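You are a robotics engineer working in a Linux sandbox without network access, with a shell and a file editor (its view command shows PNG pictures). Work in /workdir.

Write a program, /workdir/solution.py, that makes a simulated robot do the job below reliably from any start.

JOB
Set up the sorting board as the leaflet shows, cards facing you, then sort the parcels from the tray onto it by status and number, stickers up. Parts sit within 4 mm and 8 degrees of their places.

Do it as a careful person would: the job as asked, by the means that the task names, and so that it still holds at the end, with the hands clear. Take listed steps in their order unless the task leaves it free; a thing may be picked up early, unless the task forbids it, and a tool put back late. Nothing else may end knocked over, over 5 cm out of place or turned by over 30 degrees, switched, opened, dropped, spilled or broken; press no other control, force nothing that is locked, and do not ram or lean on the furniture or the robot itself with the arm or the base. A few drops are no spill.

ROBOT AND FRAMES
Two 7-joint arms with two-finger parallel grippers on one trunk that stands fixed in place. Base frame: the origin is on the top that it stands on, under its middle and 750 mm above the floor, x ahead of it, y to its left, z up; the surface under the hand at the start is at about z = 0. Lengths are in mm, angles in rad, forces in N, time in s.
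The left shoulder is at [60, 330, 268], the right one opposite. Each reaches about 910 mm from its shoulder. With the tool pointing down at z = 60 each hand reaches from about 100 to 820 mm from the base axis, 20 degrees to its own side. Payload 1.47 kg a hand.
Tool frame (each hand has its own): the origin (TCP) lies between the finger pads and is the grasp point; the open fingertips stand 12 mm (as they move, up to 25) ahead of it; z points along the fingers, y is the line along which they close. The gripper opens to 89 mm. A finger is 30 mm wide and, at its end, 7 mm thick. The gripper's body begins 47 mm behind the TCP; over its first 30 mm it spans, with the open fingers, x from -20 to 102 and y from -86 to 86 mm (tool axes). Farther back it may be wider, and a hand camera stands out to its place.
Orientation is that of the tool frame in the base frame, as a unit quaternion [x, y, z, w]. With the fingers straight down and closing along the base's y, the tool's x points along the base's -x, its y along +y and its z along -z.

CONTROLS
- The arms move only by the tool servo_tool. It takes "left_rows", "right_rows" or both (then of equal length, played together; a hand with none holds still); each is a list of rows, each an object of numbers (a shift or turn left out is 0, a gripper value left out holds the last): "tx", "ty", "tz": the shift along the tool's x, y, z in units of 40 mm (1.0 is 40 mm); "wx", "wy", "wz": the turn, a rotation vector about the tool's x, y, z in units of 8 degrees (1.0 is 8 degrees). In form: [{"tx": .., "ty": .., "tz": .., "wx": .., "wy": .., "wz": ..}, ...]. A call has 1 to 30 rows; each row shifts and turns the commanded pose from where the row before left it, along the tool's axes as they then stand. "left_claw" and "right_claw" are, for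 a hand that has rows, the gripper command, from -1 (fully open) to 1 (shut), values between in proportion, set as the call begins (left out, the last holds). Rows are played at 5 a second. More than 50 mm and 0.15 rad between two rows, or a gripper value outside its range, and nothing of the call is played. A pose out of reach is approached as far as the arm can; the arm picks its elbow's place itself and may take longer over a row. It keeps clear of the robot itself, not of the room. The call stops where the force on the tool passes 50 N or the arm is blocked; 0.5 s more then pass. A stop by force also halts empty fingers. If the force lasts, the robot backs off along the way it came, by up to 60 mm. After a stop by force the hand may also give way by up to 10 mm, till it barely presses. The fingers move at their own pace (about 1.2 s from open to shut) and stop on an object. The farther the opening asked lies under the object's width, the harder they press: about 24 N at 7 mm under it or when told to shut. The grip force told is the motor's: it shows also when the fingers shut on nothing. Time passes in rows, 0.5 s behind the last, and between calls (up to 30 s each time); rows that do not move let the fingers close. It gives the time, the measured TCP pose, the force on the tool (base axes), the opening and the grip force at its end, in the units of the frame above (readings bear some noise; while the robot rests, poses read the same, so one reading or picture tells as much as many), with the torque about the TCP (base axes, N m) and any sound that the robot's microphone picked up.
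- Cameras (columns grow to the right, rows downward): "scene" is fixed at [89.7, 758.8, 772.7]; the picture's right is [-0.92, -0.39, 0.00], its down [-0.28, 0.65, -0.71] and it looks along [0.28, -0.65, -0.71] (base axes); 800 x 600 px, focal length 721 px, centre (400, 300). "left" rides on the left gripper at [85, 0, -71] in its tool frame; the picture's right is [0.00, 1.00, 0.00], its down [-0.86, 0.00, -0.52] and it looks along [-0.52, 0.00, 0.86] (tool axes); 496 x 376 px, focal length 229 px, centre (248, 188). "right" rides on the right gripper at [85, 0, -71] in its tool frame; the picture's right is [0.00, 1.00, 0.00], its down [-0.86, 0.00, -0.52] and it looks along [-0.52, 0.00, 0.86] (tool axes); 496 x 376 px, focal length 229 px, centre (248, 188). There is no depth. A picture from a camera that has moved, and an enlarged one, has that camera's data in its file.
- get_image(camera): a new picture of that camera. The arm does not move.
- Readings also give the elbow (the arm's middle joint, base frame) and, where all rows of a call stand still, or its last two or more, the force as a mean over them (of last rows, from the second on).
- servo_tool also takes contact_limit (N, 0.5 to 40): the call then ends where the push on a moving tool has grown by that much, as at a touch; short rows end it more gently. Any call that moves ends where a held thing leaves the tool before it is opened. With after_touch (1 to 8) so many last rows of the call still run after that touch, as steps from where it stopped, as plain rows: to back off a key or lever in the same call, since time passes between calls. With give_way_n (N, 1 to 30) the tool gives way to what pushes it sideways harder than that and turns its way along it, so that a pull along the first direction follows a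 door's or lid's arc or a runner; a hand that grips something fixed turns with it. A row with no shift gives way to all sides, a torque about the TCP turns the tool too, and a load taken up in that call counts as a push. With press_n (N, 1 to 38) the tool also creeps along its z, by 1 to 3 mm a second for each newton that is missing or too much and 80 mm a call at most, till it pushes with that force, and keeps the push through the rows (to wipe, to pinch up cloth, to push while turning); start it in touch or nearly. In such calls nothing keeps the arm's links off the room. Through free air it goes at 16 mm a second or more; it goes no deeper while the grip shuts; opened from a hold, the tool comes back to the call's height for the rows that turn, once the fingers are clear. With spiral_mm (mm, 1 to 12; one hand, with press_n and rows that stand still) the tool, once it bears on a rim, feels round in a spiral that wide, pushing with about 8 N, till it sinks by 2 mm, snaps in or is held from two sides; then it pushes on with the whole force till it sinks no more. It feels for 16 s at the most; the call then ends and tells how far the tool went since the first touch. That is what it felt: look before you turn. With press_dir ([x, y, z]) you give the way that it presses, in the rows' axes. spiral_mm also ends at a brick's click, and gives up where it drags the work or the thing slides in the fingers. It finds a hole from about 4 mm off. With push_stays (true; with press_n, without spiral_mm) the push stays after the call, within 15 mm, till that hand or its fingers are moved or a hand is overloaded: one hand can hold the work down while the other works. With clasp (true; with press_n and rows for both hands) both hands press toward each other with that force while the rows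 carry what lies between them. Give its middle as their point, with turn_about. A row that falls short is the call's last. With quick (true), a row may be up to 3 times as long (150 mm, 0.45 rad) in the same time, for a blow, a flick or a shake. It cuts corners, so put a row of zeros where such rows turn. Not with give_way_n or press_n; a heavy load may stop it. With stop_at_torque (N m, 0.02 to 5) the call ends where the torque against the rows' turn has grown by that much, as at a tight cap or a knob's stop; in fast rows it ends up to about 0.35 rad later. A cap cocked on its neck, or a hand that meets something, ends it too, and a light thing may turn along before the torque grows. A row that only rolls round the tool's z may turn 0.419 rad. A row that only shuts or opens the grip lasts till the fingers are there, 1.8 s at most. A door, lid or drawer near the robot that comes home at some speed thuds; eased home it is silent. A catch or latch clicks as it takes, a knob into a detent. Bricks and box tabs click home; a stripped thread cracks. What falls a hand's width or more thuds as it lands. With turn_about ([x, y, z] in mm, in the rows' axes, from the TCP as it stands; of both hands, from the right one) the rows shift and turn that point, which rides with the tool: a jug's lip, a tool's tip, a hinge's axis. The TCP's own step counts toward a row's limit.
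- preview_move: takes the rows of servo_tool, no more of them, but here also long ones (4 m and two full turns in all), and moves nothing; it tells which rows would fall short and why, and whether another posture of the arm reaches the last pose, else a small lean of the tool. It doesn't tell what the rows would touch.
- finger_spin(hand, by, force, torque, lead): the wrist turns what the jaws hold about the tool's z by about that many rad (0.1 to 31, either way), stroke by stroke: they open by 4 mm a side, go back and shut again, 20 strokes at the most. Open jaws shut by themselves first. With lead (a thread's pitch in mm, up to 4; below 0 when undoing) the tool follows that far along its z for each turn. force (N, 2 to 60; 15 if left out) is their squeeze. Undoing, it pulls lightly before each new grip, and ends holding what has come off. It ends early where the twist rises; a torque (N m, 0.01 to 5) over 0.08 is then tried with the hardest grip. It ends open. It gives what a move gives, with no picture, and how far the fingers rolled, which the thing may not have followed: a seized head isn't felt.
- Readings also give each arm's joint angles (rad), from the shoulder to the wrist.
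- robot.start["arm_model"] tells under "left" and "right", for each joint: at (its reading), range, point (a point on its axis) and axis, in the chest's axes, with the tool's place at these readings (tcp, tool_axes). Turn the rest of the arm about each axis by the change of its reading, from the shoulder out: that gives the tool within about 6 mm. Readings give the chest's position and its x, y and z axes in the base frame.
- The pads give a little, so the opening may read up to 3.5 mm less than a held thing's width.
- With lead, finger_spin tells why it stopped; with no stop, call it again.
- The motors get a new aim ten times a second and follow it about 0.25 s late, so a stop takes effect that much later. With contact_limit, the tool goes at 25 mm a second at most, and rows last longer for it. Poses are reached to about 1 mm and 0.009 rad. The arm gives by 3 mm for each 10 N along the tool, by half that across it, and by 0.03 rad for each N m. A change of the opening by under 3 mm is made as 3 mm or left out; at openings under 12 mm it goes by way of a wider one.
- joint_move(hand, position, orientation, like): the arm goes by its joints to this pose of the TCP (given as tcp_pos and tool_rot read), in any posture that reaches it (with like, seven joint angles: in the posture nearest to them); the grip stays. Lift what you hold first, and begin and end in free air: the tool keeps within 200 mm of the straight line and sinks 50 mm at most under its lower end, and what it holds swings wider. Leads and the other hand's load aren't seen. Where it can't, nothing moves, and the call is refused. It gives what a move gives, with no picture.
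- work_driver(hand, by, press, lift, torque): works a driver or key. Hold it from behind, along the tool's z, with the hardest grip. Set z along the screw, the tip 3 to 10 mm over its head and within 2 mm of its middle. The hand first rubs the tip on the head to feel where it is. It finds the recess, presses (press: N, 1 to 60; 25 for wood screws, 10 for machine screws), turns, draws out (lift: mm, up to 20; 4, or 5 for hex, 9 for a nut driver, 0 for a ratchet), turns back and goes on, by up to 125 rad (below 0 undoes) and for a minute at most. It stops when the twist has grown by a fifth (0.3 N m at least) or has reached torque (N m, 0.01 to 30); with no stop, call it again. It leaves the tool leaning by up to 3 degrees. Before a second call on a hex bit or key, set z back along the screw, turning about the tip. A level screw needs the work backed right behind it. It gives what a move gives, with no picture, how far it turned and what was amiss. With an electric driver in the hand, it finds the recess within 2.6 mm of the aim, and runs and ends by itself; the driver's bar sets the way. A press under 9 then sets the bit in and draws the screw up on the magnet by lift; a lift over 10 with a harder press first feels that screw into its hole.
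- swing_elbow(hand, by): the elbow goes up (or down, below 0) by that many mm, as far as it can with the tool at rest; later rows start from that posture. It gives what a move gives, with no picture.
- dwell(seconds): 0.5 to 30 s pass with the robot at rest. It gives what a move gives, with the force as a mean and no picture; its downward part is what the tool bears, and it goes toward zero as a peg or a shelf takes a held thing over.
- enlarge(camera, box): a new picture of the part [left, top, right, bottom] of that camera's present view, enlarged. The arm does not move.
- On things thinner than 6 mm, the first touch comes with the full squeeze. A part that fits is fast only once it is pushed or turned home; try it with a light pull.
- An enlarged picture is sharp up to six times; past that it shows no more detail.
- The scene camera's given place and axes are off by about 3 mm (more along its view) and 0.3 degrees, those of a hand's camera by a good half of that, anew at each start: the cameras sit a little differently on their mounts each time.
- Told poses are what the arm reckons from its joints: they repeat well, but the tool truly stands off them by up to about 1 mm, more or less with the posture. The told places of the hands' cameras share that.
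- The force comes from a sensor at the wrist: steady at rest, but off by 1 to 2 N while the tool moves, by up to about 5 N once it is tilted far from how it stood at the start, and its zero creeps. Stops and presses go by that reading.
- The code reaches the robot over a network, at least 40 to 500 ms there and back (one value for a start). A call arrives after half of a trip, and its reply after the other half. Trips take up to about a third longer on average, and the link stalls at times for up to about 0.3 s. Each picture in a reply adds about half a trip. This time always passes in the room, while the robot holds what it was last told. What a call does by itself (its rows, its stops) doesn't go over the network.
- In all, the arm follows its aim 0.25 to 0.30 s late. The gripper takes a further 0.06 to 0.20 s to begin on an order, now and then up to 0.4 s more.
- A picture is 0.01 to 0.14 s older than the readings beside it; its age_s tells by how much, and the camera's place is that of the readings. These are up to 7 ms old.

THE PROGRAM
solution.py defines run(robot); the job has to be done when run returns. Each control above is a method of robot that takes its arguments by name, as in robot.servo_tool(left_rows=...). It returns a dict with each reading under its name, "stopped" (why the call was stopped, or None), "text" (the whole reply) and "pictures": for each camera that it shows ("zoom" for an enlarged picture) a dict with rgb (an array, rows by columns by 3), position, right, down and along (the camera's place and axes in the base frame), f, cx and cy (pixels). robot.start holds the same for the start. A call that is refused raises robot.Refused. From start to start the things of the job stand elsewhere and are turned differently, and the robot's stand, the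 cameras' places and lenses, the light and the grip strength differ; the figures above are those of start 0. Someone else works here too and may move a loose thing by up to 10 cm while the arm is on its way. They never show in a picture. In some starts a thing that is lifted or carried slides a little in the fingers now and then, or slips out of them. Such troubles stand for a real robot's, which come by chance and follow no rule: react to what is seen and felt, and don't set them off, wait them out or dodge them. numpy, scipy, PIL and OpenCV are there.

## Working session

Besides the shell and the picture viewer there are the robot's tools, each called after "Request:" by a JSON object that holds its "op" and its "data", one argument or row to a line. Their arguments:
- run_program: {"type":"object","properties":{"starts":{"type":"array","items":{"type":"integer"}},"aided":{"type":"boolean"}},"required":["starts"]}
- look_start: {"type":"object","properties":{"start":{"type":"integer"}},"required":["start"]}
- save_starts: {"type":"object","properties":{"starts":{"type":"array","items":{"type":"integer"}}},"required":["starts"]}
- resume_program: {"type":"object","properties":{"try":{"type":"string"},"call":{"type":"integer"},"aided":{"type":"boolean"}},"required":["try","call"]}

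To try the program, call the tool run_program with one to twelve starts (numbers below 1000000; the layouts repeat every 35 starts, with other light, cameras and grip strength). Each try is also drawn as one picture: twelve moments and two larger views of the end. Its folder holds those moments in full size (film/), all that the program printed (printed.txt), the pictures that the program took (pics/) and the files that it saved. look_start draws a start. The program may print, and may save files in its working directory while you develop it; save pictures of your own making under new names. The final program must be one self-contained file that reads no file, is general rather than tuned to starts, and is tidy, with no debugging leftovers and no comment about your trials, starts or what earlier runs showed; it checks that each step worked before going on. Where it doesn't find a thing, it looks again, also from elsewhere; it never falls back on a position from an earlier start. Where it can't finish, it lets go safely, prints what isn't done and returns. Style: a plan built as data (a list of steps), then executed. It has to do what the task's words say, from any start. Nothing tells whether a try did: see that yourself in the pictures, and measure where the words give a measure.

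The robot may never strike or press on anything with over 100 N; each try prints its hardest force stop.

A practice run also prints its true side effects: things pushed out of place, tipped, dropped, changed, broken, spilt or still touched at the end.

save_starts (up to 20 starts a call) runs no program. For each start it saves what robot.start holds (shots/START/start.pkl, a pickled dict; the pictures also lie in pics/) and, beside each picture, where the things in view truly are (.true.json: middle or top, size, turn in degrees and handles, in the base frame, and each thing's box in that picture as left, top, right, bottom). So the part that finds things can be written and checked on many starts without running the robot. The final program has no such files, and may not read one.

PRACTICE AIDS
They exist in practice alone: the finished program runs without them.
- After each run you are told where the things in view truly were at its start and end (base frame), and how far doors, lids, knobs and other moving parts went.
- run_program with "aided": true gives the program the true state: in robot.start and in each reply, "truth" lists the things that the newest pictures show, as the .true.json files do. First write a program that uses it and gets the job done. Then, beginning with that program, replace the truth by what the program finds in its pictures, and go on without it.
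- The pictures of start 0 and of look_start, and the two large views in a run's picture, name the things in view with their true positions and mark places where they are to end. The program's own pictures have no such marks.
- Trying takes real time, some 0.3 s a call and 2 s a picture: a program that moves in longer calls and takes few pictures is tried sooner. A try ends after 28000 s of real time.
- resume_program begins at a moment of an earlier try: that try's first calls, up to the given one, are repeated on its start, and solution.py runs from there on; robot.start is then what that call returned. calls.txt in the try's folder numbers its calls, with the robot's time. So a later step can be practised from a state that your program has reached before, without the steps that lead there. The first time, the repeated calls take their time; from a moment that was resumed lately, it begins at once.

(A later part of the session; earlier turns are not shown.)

View /workdir/dev/a.png

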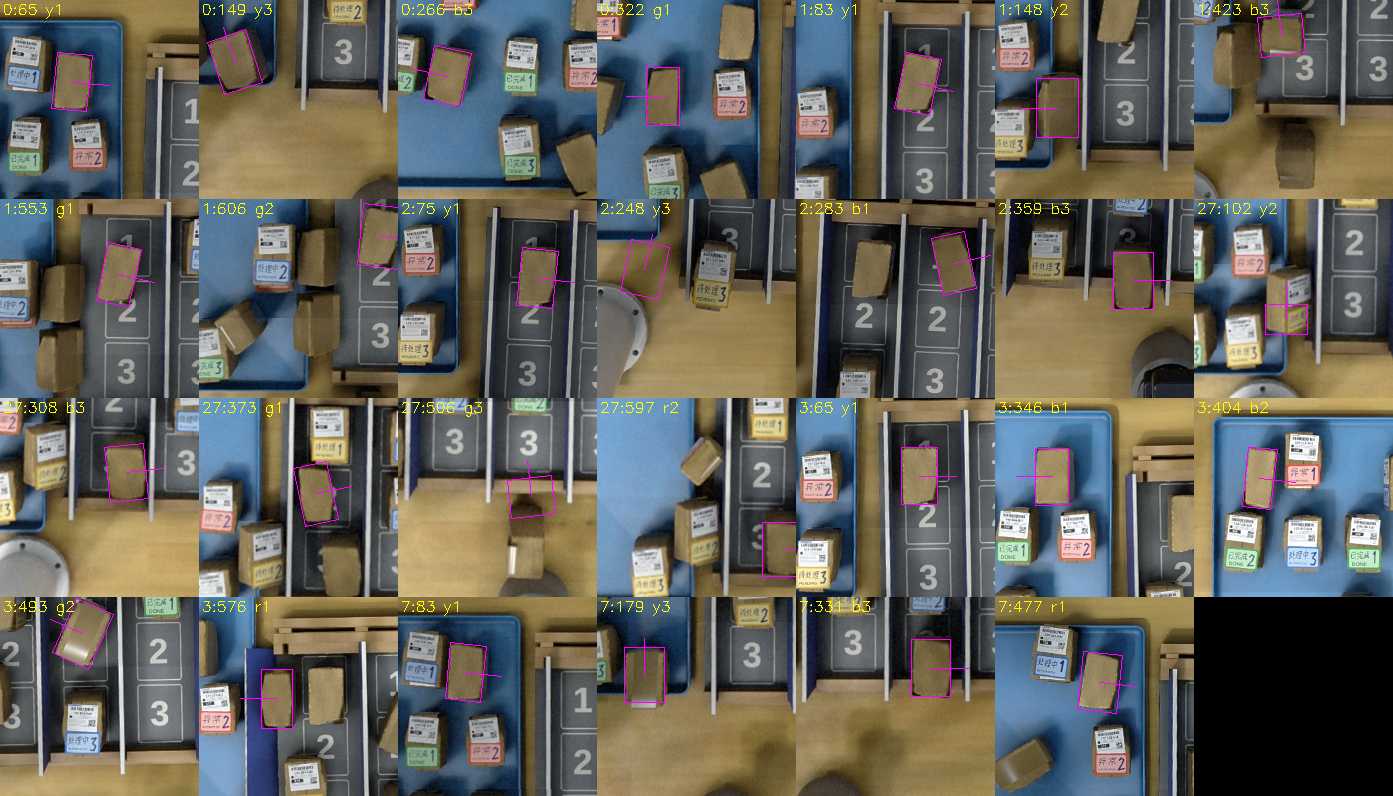

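```bash
cd /workdir; wc -l dev/src/*; cat dev/src/00_head.py dev/src/05_const.py dev/src/10_geom.py dev/src/20_view.py
```

```text
   17 dev/src/00_head.py
   23 dev/src/05_const.py
   49 dev/src/10_geom.py
  314 dev/src/20_view.py
   63 dev/src/30_board.py
  246 dev/src/40_parts.py
  215 dev/src/45_fallen.py
  179 dev/src/50_arm.py
  441 dev/src/60_job.py
 1547 total
"""Sets up the sorting board and sorts the parcels onto it."""

from collections import Counter
from dataclasses import dataclass, replace
from functools import lru_cache
from itertools import chain, islice, product, tee
from typing import Callable

import cv2
import numpy as np
from scipy.ndimage import gaussian_filter1d
from scipy.optimize import least_squares
from scipy.spatial.transform import Rotation


class Trouble(Exception):
    """Something didn't go as it should."""


# ---------------------------------------------------------------- the kit (mm)

# The board's frame lies under its middle, with x toward the card rail.
BOARD_HALF = (160.0, 215.0)
MAT_Z = 14.3
BOX = (77.0, 59.0)
ROW_X = (72.0, -12.0, -96.0)
LANE_Y = (150.0, 50.0, -50.0, -150.0)
DIVIDER_X, DIVIDER_Y = -12.8, (200.0, 100.0, 0.0, -100.0, -200.0)
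CARD_X = 145.0
RAIL_Z = 32.0
RACK_Z = 8.0
TRAY_Z = 3.0
STICKER, STICKER_PANEL = (27.7, 42.8), (23.1, 38.2)
STICKER_TO_END, LABEL_TO_END = 17.7, 3.7
MAT_COLOUR = np.array([0.96, 1.01, 1.03])
STATUSES = ("yellow", "blue", "green", "red")
HUES = {"yellow": 47, "blue": 214, "green": 128, "red": 2, "navy": 232, "cardboard": 37}
DIGITS = (((0.3, 0.2), (0.62, 0.0), (0.5, 1.0)),
          ((0.1, 0.25), (0.4, 0.0), (0.8, 0.05), (0.92, 0.3), (0.0, 1.0), (1.0, 0.98)),
          ((0.15, 0.05), (0.9, 0.0), (0.5, 0.42), (0.95, 0.65), (0.65, 0.98), (0.0, 0.95)))

# ---------------------------------------------------------------- poses

def frame(x=0.0, y=0.0, z=0.0, yaw=0.0, pitch=0.0, roll=0.0):
    """A pose as a 4 x 4 matrix, from mm and degrees."""
    pose = np.eye(4)
    pose[:3, :3] = Rotation.from_euler("ZYX", [yaw, pitch, roll], degrees=True).as_matrix()
    pose[:3, 3] = x, y, z
    return pose


def inverse(pose):
    return np.linalg.inv(pose)


def apply(pose, points):
    return np.asarray(points, float) @ pose[:3, :3].T + pose[:3, 3]


def yaw_of(pose):
    """The heading of a pose, taken from its y axis so that pitch leaves it alone."""
    return np.degrees(np.arctan2(-pose[0, 1], pose[1, 1]))


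def tilt_of(pose):
    return np.degrees(np.arccos(np.clip(pose[2, 2], -1, 1)))


def wrap(degrees):
    return (degrees + 180) % 360 - 180


def gap(a, b):
    """How far two poses lie apart: mm and degrees."""
    turn = Rotation.from_matrix(a[:3, :3].T @ b[:3, :3]).magnitude()
    return np.linalg.norm(a[:3, 3] - b[:3, 3]), np.degrees(turn)


def at_height(pose, z):
    return frame(z=z - pose[2, 3]) @ pose


def upright(pose):
    return frame(*pose[:3, 3], yaw=yaw_of(pose))


def grid(xs, ys, z=0.0):
    return np.stack(np.broadcast_arrays(np.asarray(xs)[:, None], np.asarray(ys)[None, :], z), -1)


# ---------------------------------------------------------------- pictures

@dataclass(eq=False)
class View:
    """A picture with the pose (axes right, down, along) and the lens of its camera."""
    rgb: np.ndarray
    pose: np.ndarray
    f: float
    centre: np.ndarray

    @classmethod
    def of(cls, picture, mount=np.eye(4), balance=1.0):
        pose = frame(*picture["position"])
        axes = np.column_stack([picture["right"], picture["down"], picture["along"]])
        pose[:3, :3] = Rotation.from_matrix(axes).as_matrix()
        rgb = (np.asarray(picture["rgb"]) * balance).astype(np.float32)
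        return cls(rgb, pose @ mount, picture["f"], np.array([picture["cx"], picture["cy"]]))

    @property
    def origin(self):
        return self.pose[:3, 3]

    def project(self, points):
        local = apply(inverse(self.pose), points)
        return self.centre + self.f * local[..., :2] / np.maximum(local[..., 2:], 1.0)

    def sample(self, points):
        """The colours seen toward these points; NaN outside the picture."""
        pixels = np.clip(self.project(points) - 0.5, -99, 9999).astype(np.float32)
        flat = pixels.reshape(len(pixels), -1, 2)
        colours = cv2.remap(self.rgb, flat, None, cv2.INTER_LINEAR, borderValue=(np.nan,) * 3)
        return colours.reshape(*pixels.shape[:-1], 3)

    def cast(self, points, plane):
        """Where the lines of sight through these points meet the xy plane of a pose."""
        rays = np.asarray(points) - self.origin
        return self.origin + rays * ((plane[:3, 3] - self.origin) @ plane[:3, 2] / (rays @ plane[:3, 2]))[..., None]

    def patches(self, level):
        """The corners, in pixels, of the four-sided patches in which a level stands above its surroundings."""
        level = np.log(cv2.GaussianBlur(level, (0, 0), 0.7) + 12)
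        groups = []
        for threshold in np.arange(level.min() + 0.3, level.max(), 0.1):
            for hull in map(cv2.convexHull, outlines(level > threshold, 120)):
                moments = cv2.moments(hull)
                skew = np.linalg.cholesky([[moments["mu20"], moments["mu11"]], [moments["mu11"], moments["mu02"]]])
                square = (hull[:, 0] @ inverse(skew).T * 1000).astype(np.float32)
                corners = cv2.boxPoints(cv2.minAreaRect(square)) @ skew.T / 1000 + 0.5
                if moments["m00"] > 0.87 * cv2.contourArea(corners.astype(np.float32)):
                    gather(groups, corners, lambda other: np.abs(np.sort(other, 0) - np.sort(corners, 0)).max() < 6)
        return [group[len(group) // 2] for group in groups if len(group) > 1]

    def poses_of(self, corners, size):
        """Every pose at which a rectangle of this size would show its upper side with these corners."""
        model = np.array([(-1, -1, 0), (-1, 1, 0), (1, 1, 0), (1, -1, 0)]) * (*size, 0) / 2
        for first in range(4):
            rays = (np.roll(corners, first, axis=0) - self.centre) / self.f
            _, turns, shifts, _ = cv2.solvePnPGeneric(model, rays, np.eye(3), None, flags=cv2.SOLVEPNP_IPPE)
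            for turn, shift in zip(turns, shifts):
                pose = frame(*shift.ravel())
                pose[:3, :3] = cv2.Rodrigues(turn)[0]
                yield self.pose @ pose


def outlines(mask, least_area):
    contours = cv2.findContours(mask.astype(np.uint8), cv2.RETR_LIST, cv2.CHAIN_APPROX_SIMPLE)[0]
    return [contour for contour in contours if -cv2.contourArea(contour, oriented=True) >= least_area]


def gather(groups, item, is_like):
    """Adds an item to the first group whose first member it is like, or else to a new group."""
    group = next((group for group in groups if is_like(group[0])), None)
    if group is None:
        groups.append([item])
    else:
        group.append(item)


class Chart:
    """A view redrawn to scale on the xy plane of a pose: rows run along x, columns along y."""

    def __init__(self, view, plane, half_x, half_y, pitch):
        self.plane, self.pitch, self.corner = plane, pitch, -np.array([half_x, half_y], float)
        points = grid(np.arange(-half_x, half_x + 1e-6, pitch), np.arange(-half_y, half_y + 1e-6, pitch))
        colours = view.sample(apply(plane, points))
        self.seen = np.isfinite(colours[..., 0])
        self.rgb = np.nan_to_num(colours)

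    def pose_at(self, row, column, yaw=0.0):
        return self.plane @ frame(*(self.corner + self.pitch * np.array([row, column])), yaw=yaw)

    def edges(self):
        """From 0 where the colour is even to 1 at a clear edge."""
        slopes = np.concatenate(np.gradient(np.log(self.rgb + 12), axis=(0, 1)), axis=-1)
        return np.minimum(4 * np.linalg.norm(slopes, axis=-1), 1) * cv2.erode(self.seen.astype(np.uint8), None)

    def blobs(self, mask, least_area):
        """Each patch of a mask as a rectangle: pose (x lengthwise), length, width, how full it is."""
        for contour in outlines(mask, least_area / self.pitch ** 2):
            corners = cv2.boxPoints(cv2.minAreaRect(contour))[:, ::-1]
            short, long = sorted((corners[1] - corners[0], corners[2] - corners[1]), key=np.linalg.norm)
            length, width = np.linalg.norm(long), np.linalg.norm(short)
            pose = self.pose_at(*corners.mean(0), np.degrees(np.arctan2(long[1], long[0])))
            full = cv2.contourArea(cv2.convexHull(contour)) / (length * width)
            yield pose, (length + 1) * self.pitch, (width + 1) * self.pitch, full

    def rectangles(self, level, lengths, widths, fullness):
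        """The rectangles of a size within these bounds in which a level stands above its surroundings."""
        level = np.log(cv2.GaussianBlur(level, (0, 0), 0.7) + 12)
        groups = []
        for threshold in np.arange(level.min() + 0.05, level.max(), 0.07):
            for pose, length, width, full in self.blobs(level > threshold, 0.4 * lengths[0] * widths[0]):
                if lengths[0] < length < lengths[1] and widths[0] < width < widths[1] and full > fullness:
                    gather(groups, pose, lambda other: gap(other, pose)[0] < 15)
        return [group[len(group) // 2] for group in groups]


def paleness(rgb):
    """High on white and pastel, low on dark or strong colours."""
    return rgb.min(-1)


def whiteness(rgb):
    """The same, and low on wood too."""
    return np.clip(2 * rgb[..., 2] - rgb[..., 0], 0.4 * paleness(rgb), paleness(rgb))


def greyness(rgb):
    """High on black and white alike, low on cardboard."""
    return 255 * (rgb[..., 2] + 8) / (rgb[..., 0] + 8)


def tint(rgb, colour):
    """How strongly this colour shows; 0 on greys and on other hues."""
    plane = (rgb @ np.exp(2j * np.pi / 3 * np.arange(3))) * np.exp(-1j * np.radians(HUES[colour]))
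    return np.maximum(plane.real - np.abs(plane.imag), 0)


def purity(rgb, colour):
    """The same, whatever the light."""
    return tint(rgb, colour) / (rgb.max(-1) + 1)


def is_cardboard(rgb):
    return purity(rgb, "cardboard") > 0.2


def digit_scores(ink, width, height, stroke):
    """How well a 1, a 2 and a 3 of this size in pixels match somewhere in a chart of ink."""
    page = np.ascontiguousarray(ink[::-1, ::-1], np.float32)
    size = np.array([width + 2.2 * stroke, height + 2 * stroke]).astype(int)
    scores = np.zeros(len(DIGITS))
    for (index, digit), wide, tall, slant in product(enumerate(DIGITS), (0.85, 1.1), (0.92, 1.04), (-0.1, 0, 0.1)):
        points = (np.array(digit) - 0.5) @ [[width * wide, 0], [height * slant, height * tall]] + size / 2
        stencil = np.zeros(size[::-1], np.float32)
        cv2.polylines(stencil, [np.round(points).astype(np.int32)], False, 1.0, stroke)
        stencil = cv2.GaussianBlur(stencil, (0, 0), stroke / 4)
        scores[index] = max(scores[index], cv2.matchTemplate(page, stencil, cv2.TM_CCOEFF_NORMED).max())
    return scores


@dataclass
class Lines:
    """Short pieces of straight line on a thing: middles, directions across and along."""
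    points: np.ndarray
    across: np.ndarray
    along: np.ndarray

    @classmethod
    def rectangle(cls, length, width, spacing, margin):
        """The outline of a rectangle, with the cross directions pointing outward."""
        pieces = []
        for (out, side, half, span), sign in product(((0, 1, length / 2, width), (1, 0, width / 2, length)), (-1, 1)):
            across, along = sign * np.eye(3)[out], np.eye(3)[side]
            end = max(span / 2 - margin, 0.5)
            pieces += [(across * half + along * at, across, along)
                       for at in np.linspace(-end, end, max(3, int(2 * end / spacing) + 1))]
        return cls(*map(np.array, zip(*pieces)))

    @classmethod
    def join(cls, many):
        return cls(*(np.concatenate(arrays) for arrays in zip(*((m.points, m.across, m.along) for m in many))))

    def moved(self, pose):
        return Lines(apply(pose, self.points), self.across @ pose[:3, :3].T, self.along @ pose[:3, :3].T)

    def per_side(self):
        """How many pieces face toward +x, -x, +y and -y."""
        return (self.across @ np.array([[1, -1, 0, 0], [0, 0, 1, -1], [0, 0, 0, 0]]) > 0.7).sum(0)

    def __getitem__(self, chosen):
        return Lines(self.points[chosen], self.across[chosen], self.along[chosen])

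    def __len__(self):
        return len(self.points)


@dataclass
class Sighting:
    """Pieces of line on a thing, and the lines of sight along which a camera saw them."""
    lines: Lines
    camera: np.ndarray
    rays: np.ndarray

    def misses(self, pose, mount=np.eye(4)):
        """By how many mm, at its end, each line of sight is off its line, were the thing at this pose."""
        camera = inverse(pose) @ self.camera @ mount
        normals = np.cross(self.lines.points - camera[:3, 3], self.lines.along)
        return (self.rays @ camera[:3, :3].T * normals).sum(1) / np.linalg.norm(normals, axis=1)

    def agreeing(self, pose, within):
        good = np.abs(self.misses(pose)) < within
        return Sighting(self.lines[good], self.camera, self.rays[good])


PROBE_STEP = 0.1


@dataclass
class Marks:
    """Lines on a thing, the score by which they are recognised, and the length of each piece."""
    lines: Lines
    score: Callable
    run: float

    def moved(self, pose, every=1):
        return replace(self, lines=self.lines[::every].moved(pose))

    def facing(self, direction, least):
        """Those of the marks that face this way, by at least this cosine."""
        return replace(self, lines=self.lines[self.lines.across @ direction > least])

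    def probe(self, view, pose, reach):
        """Searches across each piece, up to `reach` mm along x and y, for the place that scores best."""
        reaches = np.abs(self.lines.across[:, :2]) @ np.broadcast_to(reach, 2)
        offsets = np.arange(-reaches.max() - 3, reaches.max() + 3.01, PROBE_STEP)
        placed = self.lines.moved(pose)
        across = placed.points[:, None] + offsets[:, None] * placed.across[:, None]
        strips = across[:, :, None] + np.linspace(-0.5, 0.5, 7)[:, None] * self.run * placed.along[:, None, None]
        scores = np.nan_to_num(self.score(view.sample(strips).mean(2)), nan=-1)
        scores[np.abs(offsets) > reaches[:, None]] = -1
        rows, best = np.arange(len(self.lines)), scores.argmax(1)
        before, peak, after = (scores[rows, best + shift] for shift in (-1, 0, 1))
        found = (peak > 0) & (before > -1) & (after > -1)
        fraction = 0.5 * (after - before) / (2 * peak - before - after + 1e-9)
        points = across[rows, best] + PROBE_STEP * fraction[:, None] * placed.across
        return Sighting(self.lines[found], view.pose, apply(inverse(view.pose), points[found]))


def smoothed(profiles, mm, order=0):
    return gaussian_filter1d(profiles, mm / PROBE_STEP, axis=1, order=order, truncate=3) / PROBE_STEP ** order


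def beside(profiles, mm):
    return np.roll(profiles, -round(mm / PROBE_STEP), axis=1)


def white_line(colours):
    level = smoothed(np.log(colours.mean(-1) + 5), 0.5)
    before, after = beside(level, -2.5), beside(level, 2.5)
    height = level - (before + after) / 2
    return np.where(np.abs(before - after) < 0.7 * height, height - 0.1, -0.5)


def falling(level_of, least):
    """Scores the edge where a level falls off outward, by at least this share of itself."""
    def score(colours):
        level = smoothed(level_of(colours), 0.2)
        inside, outside = beside(level, -1.0), beside(level, 1.0)
        slope = np.linalg.norm(smoothed(colours, 0.2, order=1), axis=-1) * (smoothed(level, 0.2, order=1) < 0)
        return slope * (inside - outside) * (inside - outside > least * (inside + 10))
    return score


def panel_edge(colour):
    """Scores the edge where a pale panel first gives way to a border of this colour."""
    def score(colours):
        pale, pure = smoothed(paleness(colours), 0.3), smoothed(purity(colours, colour), 0.3)
        on_panel = beside(pale, -1.0) > 0.82 * np.fmax.accumulate(pale, axis=1)
        at_border = beside(pure, 1.0) > 1.15 * beside(np.fmax.accumulate(pure, axis=1), -1.0)
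        return falling(paleness, 0.15)(colours) * on_panel * at_border
    return score


def fit(view, pose, many_marks, reaches, slack):
    """The pose at which a view shows these marks, and the sightings that bear it out.

    The slack says how freely x, y, z, yaw, pitch and roll may differ from the pose expected.
    """
    slack, change = np.asarray(slack, float), np.zeros(6)

    def changed(by):
        return pose @ frame(*(by * slack))

    def errors(by):
        return np.concatenate([sighting.misses(changed(by)) for sighting in sightings] + [0.1 * by])

    for reach in reaches:
        sightings = [marks.probe(view, changed(change), reach) for marks in many_marks]
        for loss in ("soft_l1", "cauchy"):
            change = least_squares(errors, change, loss=loss, f_scale=0.3, max_nfev=25, xtol=1e-3, ftol=1e-4).x
    return changed(change), [sighting.agreeing(changed(change), 0.6) for sighting in sightings]


def support(sightings):
    """How many pieces of line that face toward +x, -x, +y and -y were seen."""
    return sum(sighting.lines.per_side() for sighting in sightings)


def best_fit(view, poses, many_marks, reaches, slack):
    """Of the fits that start at these poses, the one that is best borne out."""
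    fits = [fit(view, pose, many_marks, reaches, slack) for pose in poses]
    return max(fits, key=lambda result: np.sqrt(support(result[1])).sum())
```

```bash
cd /workdir; cat dev/src/30_board.py dev/src/40_parts.py
```

```text
# ---------------------------------------------------------------- the board

PRINT = Marks(Lines.join([Lines.rectangle(*BOX, 10, 9).moved(frame(x, y, MAT_Z)) for x in ROW_X for y in LANE_Y]),
              white_line, 8)
FREELY, LOOSELY, FLAT_ON_TABLE = (8, 8, 15, 5, 10, 10), (5, 5, 3, 1, 0.5, 0.5), (5, 5, 0.05, 1, 0.01, 0.01)


def search_board(view):
    """Looks for the printed boxes anywhere and at any heading; None if they aren't there."""
    chart = Chart(view, frame(*view.origin[:2], MAT_Z), 400, 450, 1.0)
    level = cv2.GaussianBlur(np.log(paleness(chart.rgb) + 12), (0, 0), 0.8)
    thin = cv2.morphologyEx(level, cv2.MORPH_TOPHAT, np.ones((6, 6)))
    grey = np.ptp(chart.rgb, axis=2) < 0.4 * chart.rgb.max(2)
    marks = cv2.GaussianBlur(np.clip(thin * grey, 0, 0.25), (0, 0), 2.0)[::3, ::3]
    guesses = []
    for yaw in np.arange(0, 180, 1.5):
        stencil = np.zeros((161, 161), np.float32)
        lines = PRINT.lines.moved(frame(240, 240, yaw=yaw) @ frame(-ROW_X[1]))
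        points = np.concatenate([lines.points + at * lines.along for at in range(-5, 6)])
        np.add.at(stencil, tuple(np.round(points[:, :2].T / 3).astype(int)), 1)
        stencil = cv2.GaussianBlur(stencil, (0, 0), 0.6) - cv2.GaussianBlur(stencil, (0, 0), 4)
        _, score, _, (column, row) = cv2.minMaxLoc(cv2.filter2D(marks, -1, stencil / np.linalg.norm(stencil)))
        guesses.append((score, chart.pose_at(3 * row, 3 * column, yaw) @ frame(-ROW_X[1], 0, -MAT_Z)))
    guess = max(guesses, key=lambda guess: guess[0])[1]
    board, (sighting,) = fit(view, guess, [PRINT], (3.4, 2.5, 1.0), LOOSELY)
    if len(sighting.lines) < 0.4 * len(PRINT.lines):
        return None
    board = upright(at_height(board, 0))
    turned = board @ frame(2 * ROW_X[1], yaw=180)
    return max((board, turned), key=lambda pose: numbering_match(view, pose))


def numbering_match(view, board):
    """How well the boxes read 1, 2, 3 from the card rail on, were the board at this pose."""
    return sum(digit_scores(paleness(Chart(view, board @ frame(x, y, MAT_Z), 24, 18, 1.0).rgb), 17, 29, 4)[row]
               for row, x in enumerate(ROW_X) for y in LANE_Y)


def white_balance(view, board):
    """The gains that give the mat its true colour."""
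    mat = np.nanmedian(view.sample(apply(board, grid(range(-130, 110, 3), range(-190, 190, 3), MAT_Z))), axis=(0, 1))
    return MAT_COLOUR * mat.mean() / mat


def camera_mount(views, board):
    """How a camera truly sits relative to its told pose, and the board's pose, from several views."""
    board = at_height(board, 0)
    guesses = [board @ frame(x, y) for x, y in product((0, -5, 5), repeat=2)]
    sightings = [best_fit(view, guesses, [PRINT], (3.4, 2.5, 1.0), LOOSELY)[1][0] for view in views]
    if min(len(sighting.lines) for sighting in sightings) < 25:
        raise Trouble("the board isn't where it was")
    slack = np.array([2, 2, 2, 0.3, 0.3, 0.3, 20, 20, 0.3, 5, 0.03, 0.03])

    def errors(change):
        mount, moved = frame(*(change * slack)[:6]), board @ frame(*(change * slack)[6:])
        return np.concatenate([s.misses(moved, mount) / np.sqrt(len(s.lines)) for s in sightings] + [0.1 * change])

    result = least_squares(errors, np.zeros(12))
    if np.linalg.norm(result.fun[:-12]) > 0.6 * np.sqrt(len(views)):
        raise Trouble("the views of the board don't agree")
    return frame(*(result.x * slack)[:6]), upright(board @ frame(*(result.x * slack)[6:]))


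# ---------------------------------------------------------------- the parts

class Part:
    """A thing to put on the board. Its frame lies in the middle of its top, with x along its length.

    spot() gives rough poses from high above, recognise() makes sure of one in an enlarged view,
    pinpoint() measures it from just above, and in_hand() measures it between the fingers.
    """
    symmetries, headings, changes_hands = (0,), (0, 180), False
    approach, pace, leeway, shut = 38.0, 5.0, 12.0, 0.0
    least_room, finger_room, drag_force, overshoot = -np.inf, 16.0, 6.0, 0.0

    @property
    def at_rest(self):
        """Its pose above the place on which it is set down."""
        return frame(z=self.height)

    def corners(self, pose, margin):
        """The corners of a box round as much of it as is worth a look."""
        half_x, half_y = self.length / 2 + margin, self.width / 2 + margin
        return apply(pose, list(product((-half_x, half_x), (-half_y, half_y), (0, -self.visible_depth))))

    def distances(self, pose, points):
        """How far points lie beside or above it; below 0 inside."""
        x, y, z = np.moveaxis(apply(inverse(pose), points), -1, 0)
        return np.max([np.abs(x) - self.length / 2, np.abs(y) - self.width / 2, z], axis=0)

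    def is_hemmed_in(self, hand, others):
        """Whether one of the others would come under or between the fingertips of a hand at this pose."""
        sides = np.outer((-1, 1), self.opening / 2 + np.arange(-4, 9, 3)).ravel()
        tips = apply(hand, grid(range(-15, 16, 3), sides, 4 - tip_length(self.opening)))
        return any(other.distances(at, tips).min() < self.least_room for other, at in others)

    def way_out(self, pose, grip, others):
        """The short shift that best gets it off what it leans on and gives the fingers room among the others."""
        rim = Lines.rectangle(self.length, self.width, 3, 0).points
        floor = at_height(upright(pose), apply(pose, rim - (0, 0, self.height))[:, 2].min())
        sides = np.outer((-1, 1), self.opening / 2 + np.array([0, 4, 7])).ravel()
        outline, fingers = apply(floor, rim), apply(floor, grid(grip[0, 3] + np.arange(-15, 16, 3), sides))

        def room(points, enough):
            return min([enough] + [other.distances(at, points).min() for other, at in others
                                   if at[2, 3] > floor[2, 3] + 4])

        def merit(shift):
            squeeze = min(room(outline + shift * share, 0) for share in (0.3, 0.6, 1))
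            downhill = min(shift @ pose[:3, 2], 6)
            return room(fingers + shift, self.finger_room) + 2 * squeeze + downhill - 0.1 * np.linalg.norm(shift)

        return max((apply(frame(yaw=yaw), (length, 0, 0)) for yaw in range(0, 360, 15) for length in range(6, 49, 6)),
                   key=merit)


class Plate(Part):
    """A thin plate that stands in slots and is known by its top edge."""
    width = 5.0
    opening, held_widths, release = 24.0, (2.0, 7.0), 18.0

    @property
    def marks(self):
        return Marks(Lines.rectangle(self.length, self.width, self.length / 24, 1.6), falling(self.level, 0.2), 2.0)

    def spot(self, view):
        chart = Chart(view, frame(*view.origin[:2], RACK_Z + self.height), 380, 260, 0.7)
        level = cv2.morphologyEx(self.level(chart.rgb), cv2.MORPH_OPEN, np.ones((3, 3)))
        return chart.rectangles(level, (0.92 * self.length, 1.1 * self.length), (3, 9), 0.7)

    def fit_top(self, view, pose, marks):
        pose, sightings = fit(view, pose, [marks], ((10, 5), 1.5), (8, 8, 4, 3, 0.01, 0.01))
        ahead, behind, left, right = support(sightings)
        whole = min(ahead, behind) >= 2 and max(left, right) >= 16
        return pose if whole and -8 < pose[2, 3] - self.height < RAIL_Z + 4 else None

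    def pinpoint(self, view, pose):
        """Goes by the sides and the nearer end."""
        marks = self.marks.facing((np.sign(apply(inverse(pose), view.origin)[0]), 0, 0), -0.5)
        pose, sightings = fit(view, pose, [marks], ((12, 6), 1.0), (8, 8, 0, 3, 0, 0))
        ahead, behind, left, right = support(sightings)
        return pose if ahead + behind >= 2 and min(left, right) >= 4 else None

    def sits(self, error, tolerance):
        """Whether it is down in its slots, in which its top may lean to either side."""
        x, y, z = error[:3, 3]
        return abs(x) < tolerance + 0.5 and abs(y) < 7 and -7 < z < self.proud and abs(yaw_of(error)) < 2.5


class Divider(Plate):
    name, colour = "divider", "navy"
    length, height, visible_depth = 278.0, 45.0, 0.0
    symmetries, leans = (0, 180), (0,)
    lookout, viewpoint = (0, 0), (0, 0)
    nudges, proud = ((0, 0), (0, 0), (-1.5, 0), (1.5, 0), (0, 2), (0, -2)), 2.5

    @staticmethod
    def level(rgb):
        return whiteness(rgb)

    def grip(self, pose, lean):
        return frame(53, 0, -9)

    def recognise(self, view, pose):
        return self.fit_top(view, pose, self.marks)

    def in_hand(self, view, hand, held):
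        """The fingers line the divider up, so only the end under the camera has to be seen."""
        held = frame(held[0, 3], 0, held[2, 3], yaw=180 * (held[1, 1] < 0))
        end = replace(self.marks.facing(held[0, :3], 0.5), run=1.0)
        pose, sightings = fit(view, hand @ held, [end], (10, 1.0), (8, 0.01, 0.01, 0.01, 0.01, 0.01))
        if support(sightings).sum() < 2:
            return held
        edge = apply(pose, end.lines.points.mean(0))
        top_or_foot = [view.cast(edge, pose @ frame(z=z)) for z in (0, -self.height)]
        held[0, 3] = apply(inverse(hand), top_or_foot)[:, 0].min() - self.length / 2
        return held


class Card(Plate):
    """A lane card; its face looks along its y."""
    length, height, visible_depth = 80.0, 70.0, 70.0
    leans = (0, -10, -20, 10)
    lookout, viewpoint = (0, 50), (0, 130)
    nudges, proud = ((0, 0), (0, 0), (2.2, 0), (-2.2, 0), (0, 2), (0, -2), (4, 0), (-4, 0)), 6.0

    def __init__(self, colour):
        self.colour, self.name = colour, f"{colour} card"

    def level(self, rgb):
        return tint(rgb, self.colour)

    def grip(self, pose, lean):
        return frame(z=-7, pitch=lean)

    def recognise(self, view, pose):
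        if apply(inverse(pose), view.origin)[1] < 0:
            pose = pose @ frame(yaw=180)
        pose = self.fit_top(view, pose, self.marks.facing((0, -1, 0), -0.5))
        if pose is None or apply(inverse(pose), view.origin)[1] < 30:
            return None
        return pose if self.shows_face(view, pose) else pose @ frame(yaw=180)

    def shows_face(self, view, pose):
        """Whether the side toward the camera has the coloured border and the tinted panel; the back is white."""
        def strength(xs, y, zs):
            return np.median(purity(np.nan_to_num(view.sample(apply(pose, list(product(xs, [y], zs))))), self.colour))
        border, panel = (strength(xs, self.width / 2, range(-38, -9, 2)) for xs in ((-38, 38), range(-30, 31)))
        return border + panel > 0.55 * strength(range(-35, 36, 5), 0, [0])

    def in_hand(self, view, hand, held):
        top = self.marks.lines
        x = apply(held, top.points)[:, 0]
        foot = top[top.across @ held[0, :3] > 0.5].moved(frame(z=-self.height))
        marks = [Marks(top[(x > 20) | (x < -36)], falling(self.level, 0.1), 2), Marks(foot, falling(paleness, 0.1), 2)]
        guesses = [frame(z=-slid) @ hand @ held @ frame(pitch=pitch)
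                   for pitch in (0, -9, 9) for slid in range(0, 31, 5)]
        pose, (top, foot) = best_fit(view, guesses, marks, ((6, 1.5), 1.5), (8, 1, 8, 0.3, 4, 0.01))
        return inverse(hand) @ pose if min(*top.lines.per_side(), len(foot.lines)) >= 2 else None


class Parcel(Part):
    """A parcel, known by its sticker; its x points from the sticker to the shipping label."""
    length, width, height, visible_depth = 75.0, 55.0, 50.0, 0.0
    opening, held_widths, release, least_room = 64.0, (40.0, 57.0), 8.0, 1.0
    leans = (0, -10, -20, 7, 14, 18)
    lookout, viewpoint = (-55, 0), (0, 0)
    nudges = ((0, 0),) * 3
    label = Marks(Lines.rectangle(0, 28, 2, 0)[15:30], falling(greyness, 0.15), 2)

    def __init__(self, colour, number):
        self.colour, self.number, self.name = colour, number, f"{colour} parcel {number}"
        self.panel = Marks(Lines.rectangle(*STICKER_PANEL, 3, 4.5), panel_edge(colour), 3)
        self.sticker = frame(-17.5)

    @property
    def marks(self):
        return self.panel.moved(self.sticker)

    def grip(self, pose, lean):
        return frame(z=np.clip(33 - pose[2, 3], -8, 0), pitch=lean)

    @staticmethod
    @lru_cache(maxsize=len(STATUSES))
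    def stickers(view, colour):
        """Where stickers may be, judging by their pale panels or by their borders of this colour."""
        chart = Chart(view, frame(*view.origin[:2], 46), 380, 260, 0.7)
        pale = cv2.morphologyEx(paleness(chart.rgb), cv2.MORPH_OPEN, np.ones((2, 2)))
        patches = chart.rectangles(pale, (33, 44), (19, 28), 0.85)
        patches += chart.rectangles(tint(chart.rgb, colour), (38, 48), (23, 32), 0.85)
        return [patch @ frame(yaw=yaw) for patch in patches for yaw in (-90, 90)]

    def spot(self, view):
        return [sticker @ inverse(self.sticker) for sticker in self.stickers(view, self.colour)
                if self.reads_right(view, sticker)]

    def reads_right(self, view, sticker):
        """Whether a sticker at this pose has this parcel's colour and number."""
        panel = np.median(Chart(view, sticker, 10, 17, 1.0).rgb, axis=(0, 1))
        if tint(panel, self.colour) < max(0.08 * panel.max(), *(tint(panel, colour) for colour in STATUSES)):
            return False
        ink = -Chart(view, sticker @ frame(-0.5, -13), 11.7, 8.4, 0.3).rgb[..., :2].mean(-1)
        scores = digit_scores(ink, 24, 50, 7)
        return scores.argmax() + 1 == self.number and scores.max() > 0.65

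    def fit_sticker(self, view, poses, slack):
        """The pose of the sticker that lies nearest to where it would be at one of these poses."""
        guesses = []
        for sticker in (pose @ self.sticker for pose in poses):
            chart = Chart(view, sticker, 40, 40, 0.4)
            patches = [patch @ frame(yaw=yaw) for yaw in (-90, 90)
                       for patch in chart.rectangles(paleness(chart.rgb), (32, 45), (16, 30), 0.85)]
            guesses += sorted(patches, key=lambda patch: sum(gap(patch, sticker)))[:1] + [sticker]
        sticker, sightings = best_fit(view, guesses, [self.panel], (3, 1.5, 1.0), slack)
        return sticker if (support(sightings) >= 0.5 * self.panel.lines.per_side()).all() else None

    def recognise(self, view, pose):
        sticker = self.fit_sticker(view, [pose], (5, 5, 10, 5, 0.3, 0.3))
        if sticker is None or tilt_of(sticker) > 12 or not self.reads_right(view, sticker):
            return None
        return sticker @ inverse(self.sticker)

    def pinpoint(self, view, pose):
        """Also finds the parcel's middle: sticker and label lie at set distances from its two ends."""
        sticker = self.fit_sticker(view, [pose], (5, 5, 5, 5, 0.3, 0.3))
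        if sticker is None or not self.reads_right(view, sticker):
            return None
        edge, sightings = fit(view, sticker @ frame(49.5), [self.label], (8, 1), (5, 0.01, 0.01, 5, 0.01, 0.01))
        if support(sightings).sum() >= 8:
            ahead = (inverse(sticker) @ edge)[0, 3] + LABEL_TO_END
            self.length, self.sticker[0, 3] = STICKER_TO_END + ahead, (STICKER_TO_END - ahead) / 2
        return upright(sticker @ inverse(self.sticker))

    def in_hand(self, view, hand, held):
        """The fingers square the parcel up, which shows how its sticker lies on it."""
        guesses = [frame(z=-slid) @ hand @ held for slid in (0, 9, 18, 27)]
        sticker = self.fit_sticker(view, guesses, (5, 3, 5, 5, 5, 0.5))
        if sticker is None:
            return None
        seen = inverse(hand) @ sticker @ inverse(self.sticker)
        pitch = np.degrees(np.arctan2(seen[0, 2], seen[2, 2]))
        held = frame(seen[0, 3], 0, seen[2, 3], pitch=pitch) @ frame(yaw=180 * (seen[1, 1] < 0))
        self.sticker = upright(inverse(hand @ held) @ sticker)
        return held

    def sits(self, error, tolerance):
        return np.hypot(*error[:2, 3]) < tolerance and abs(error[2, 3]) < 9 and gap(error, frame())[1] < 5
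```

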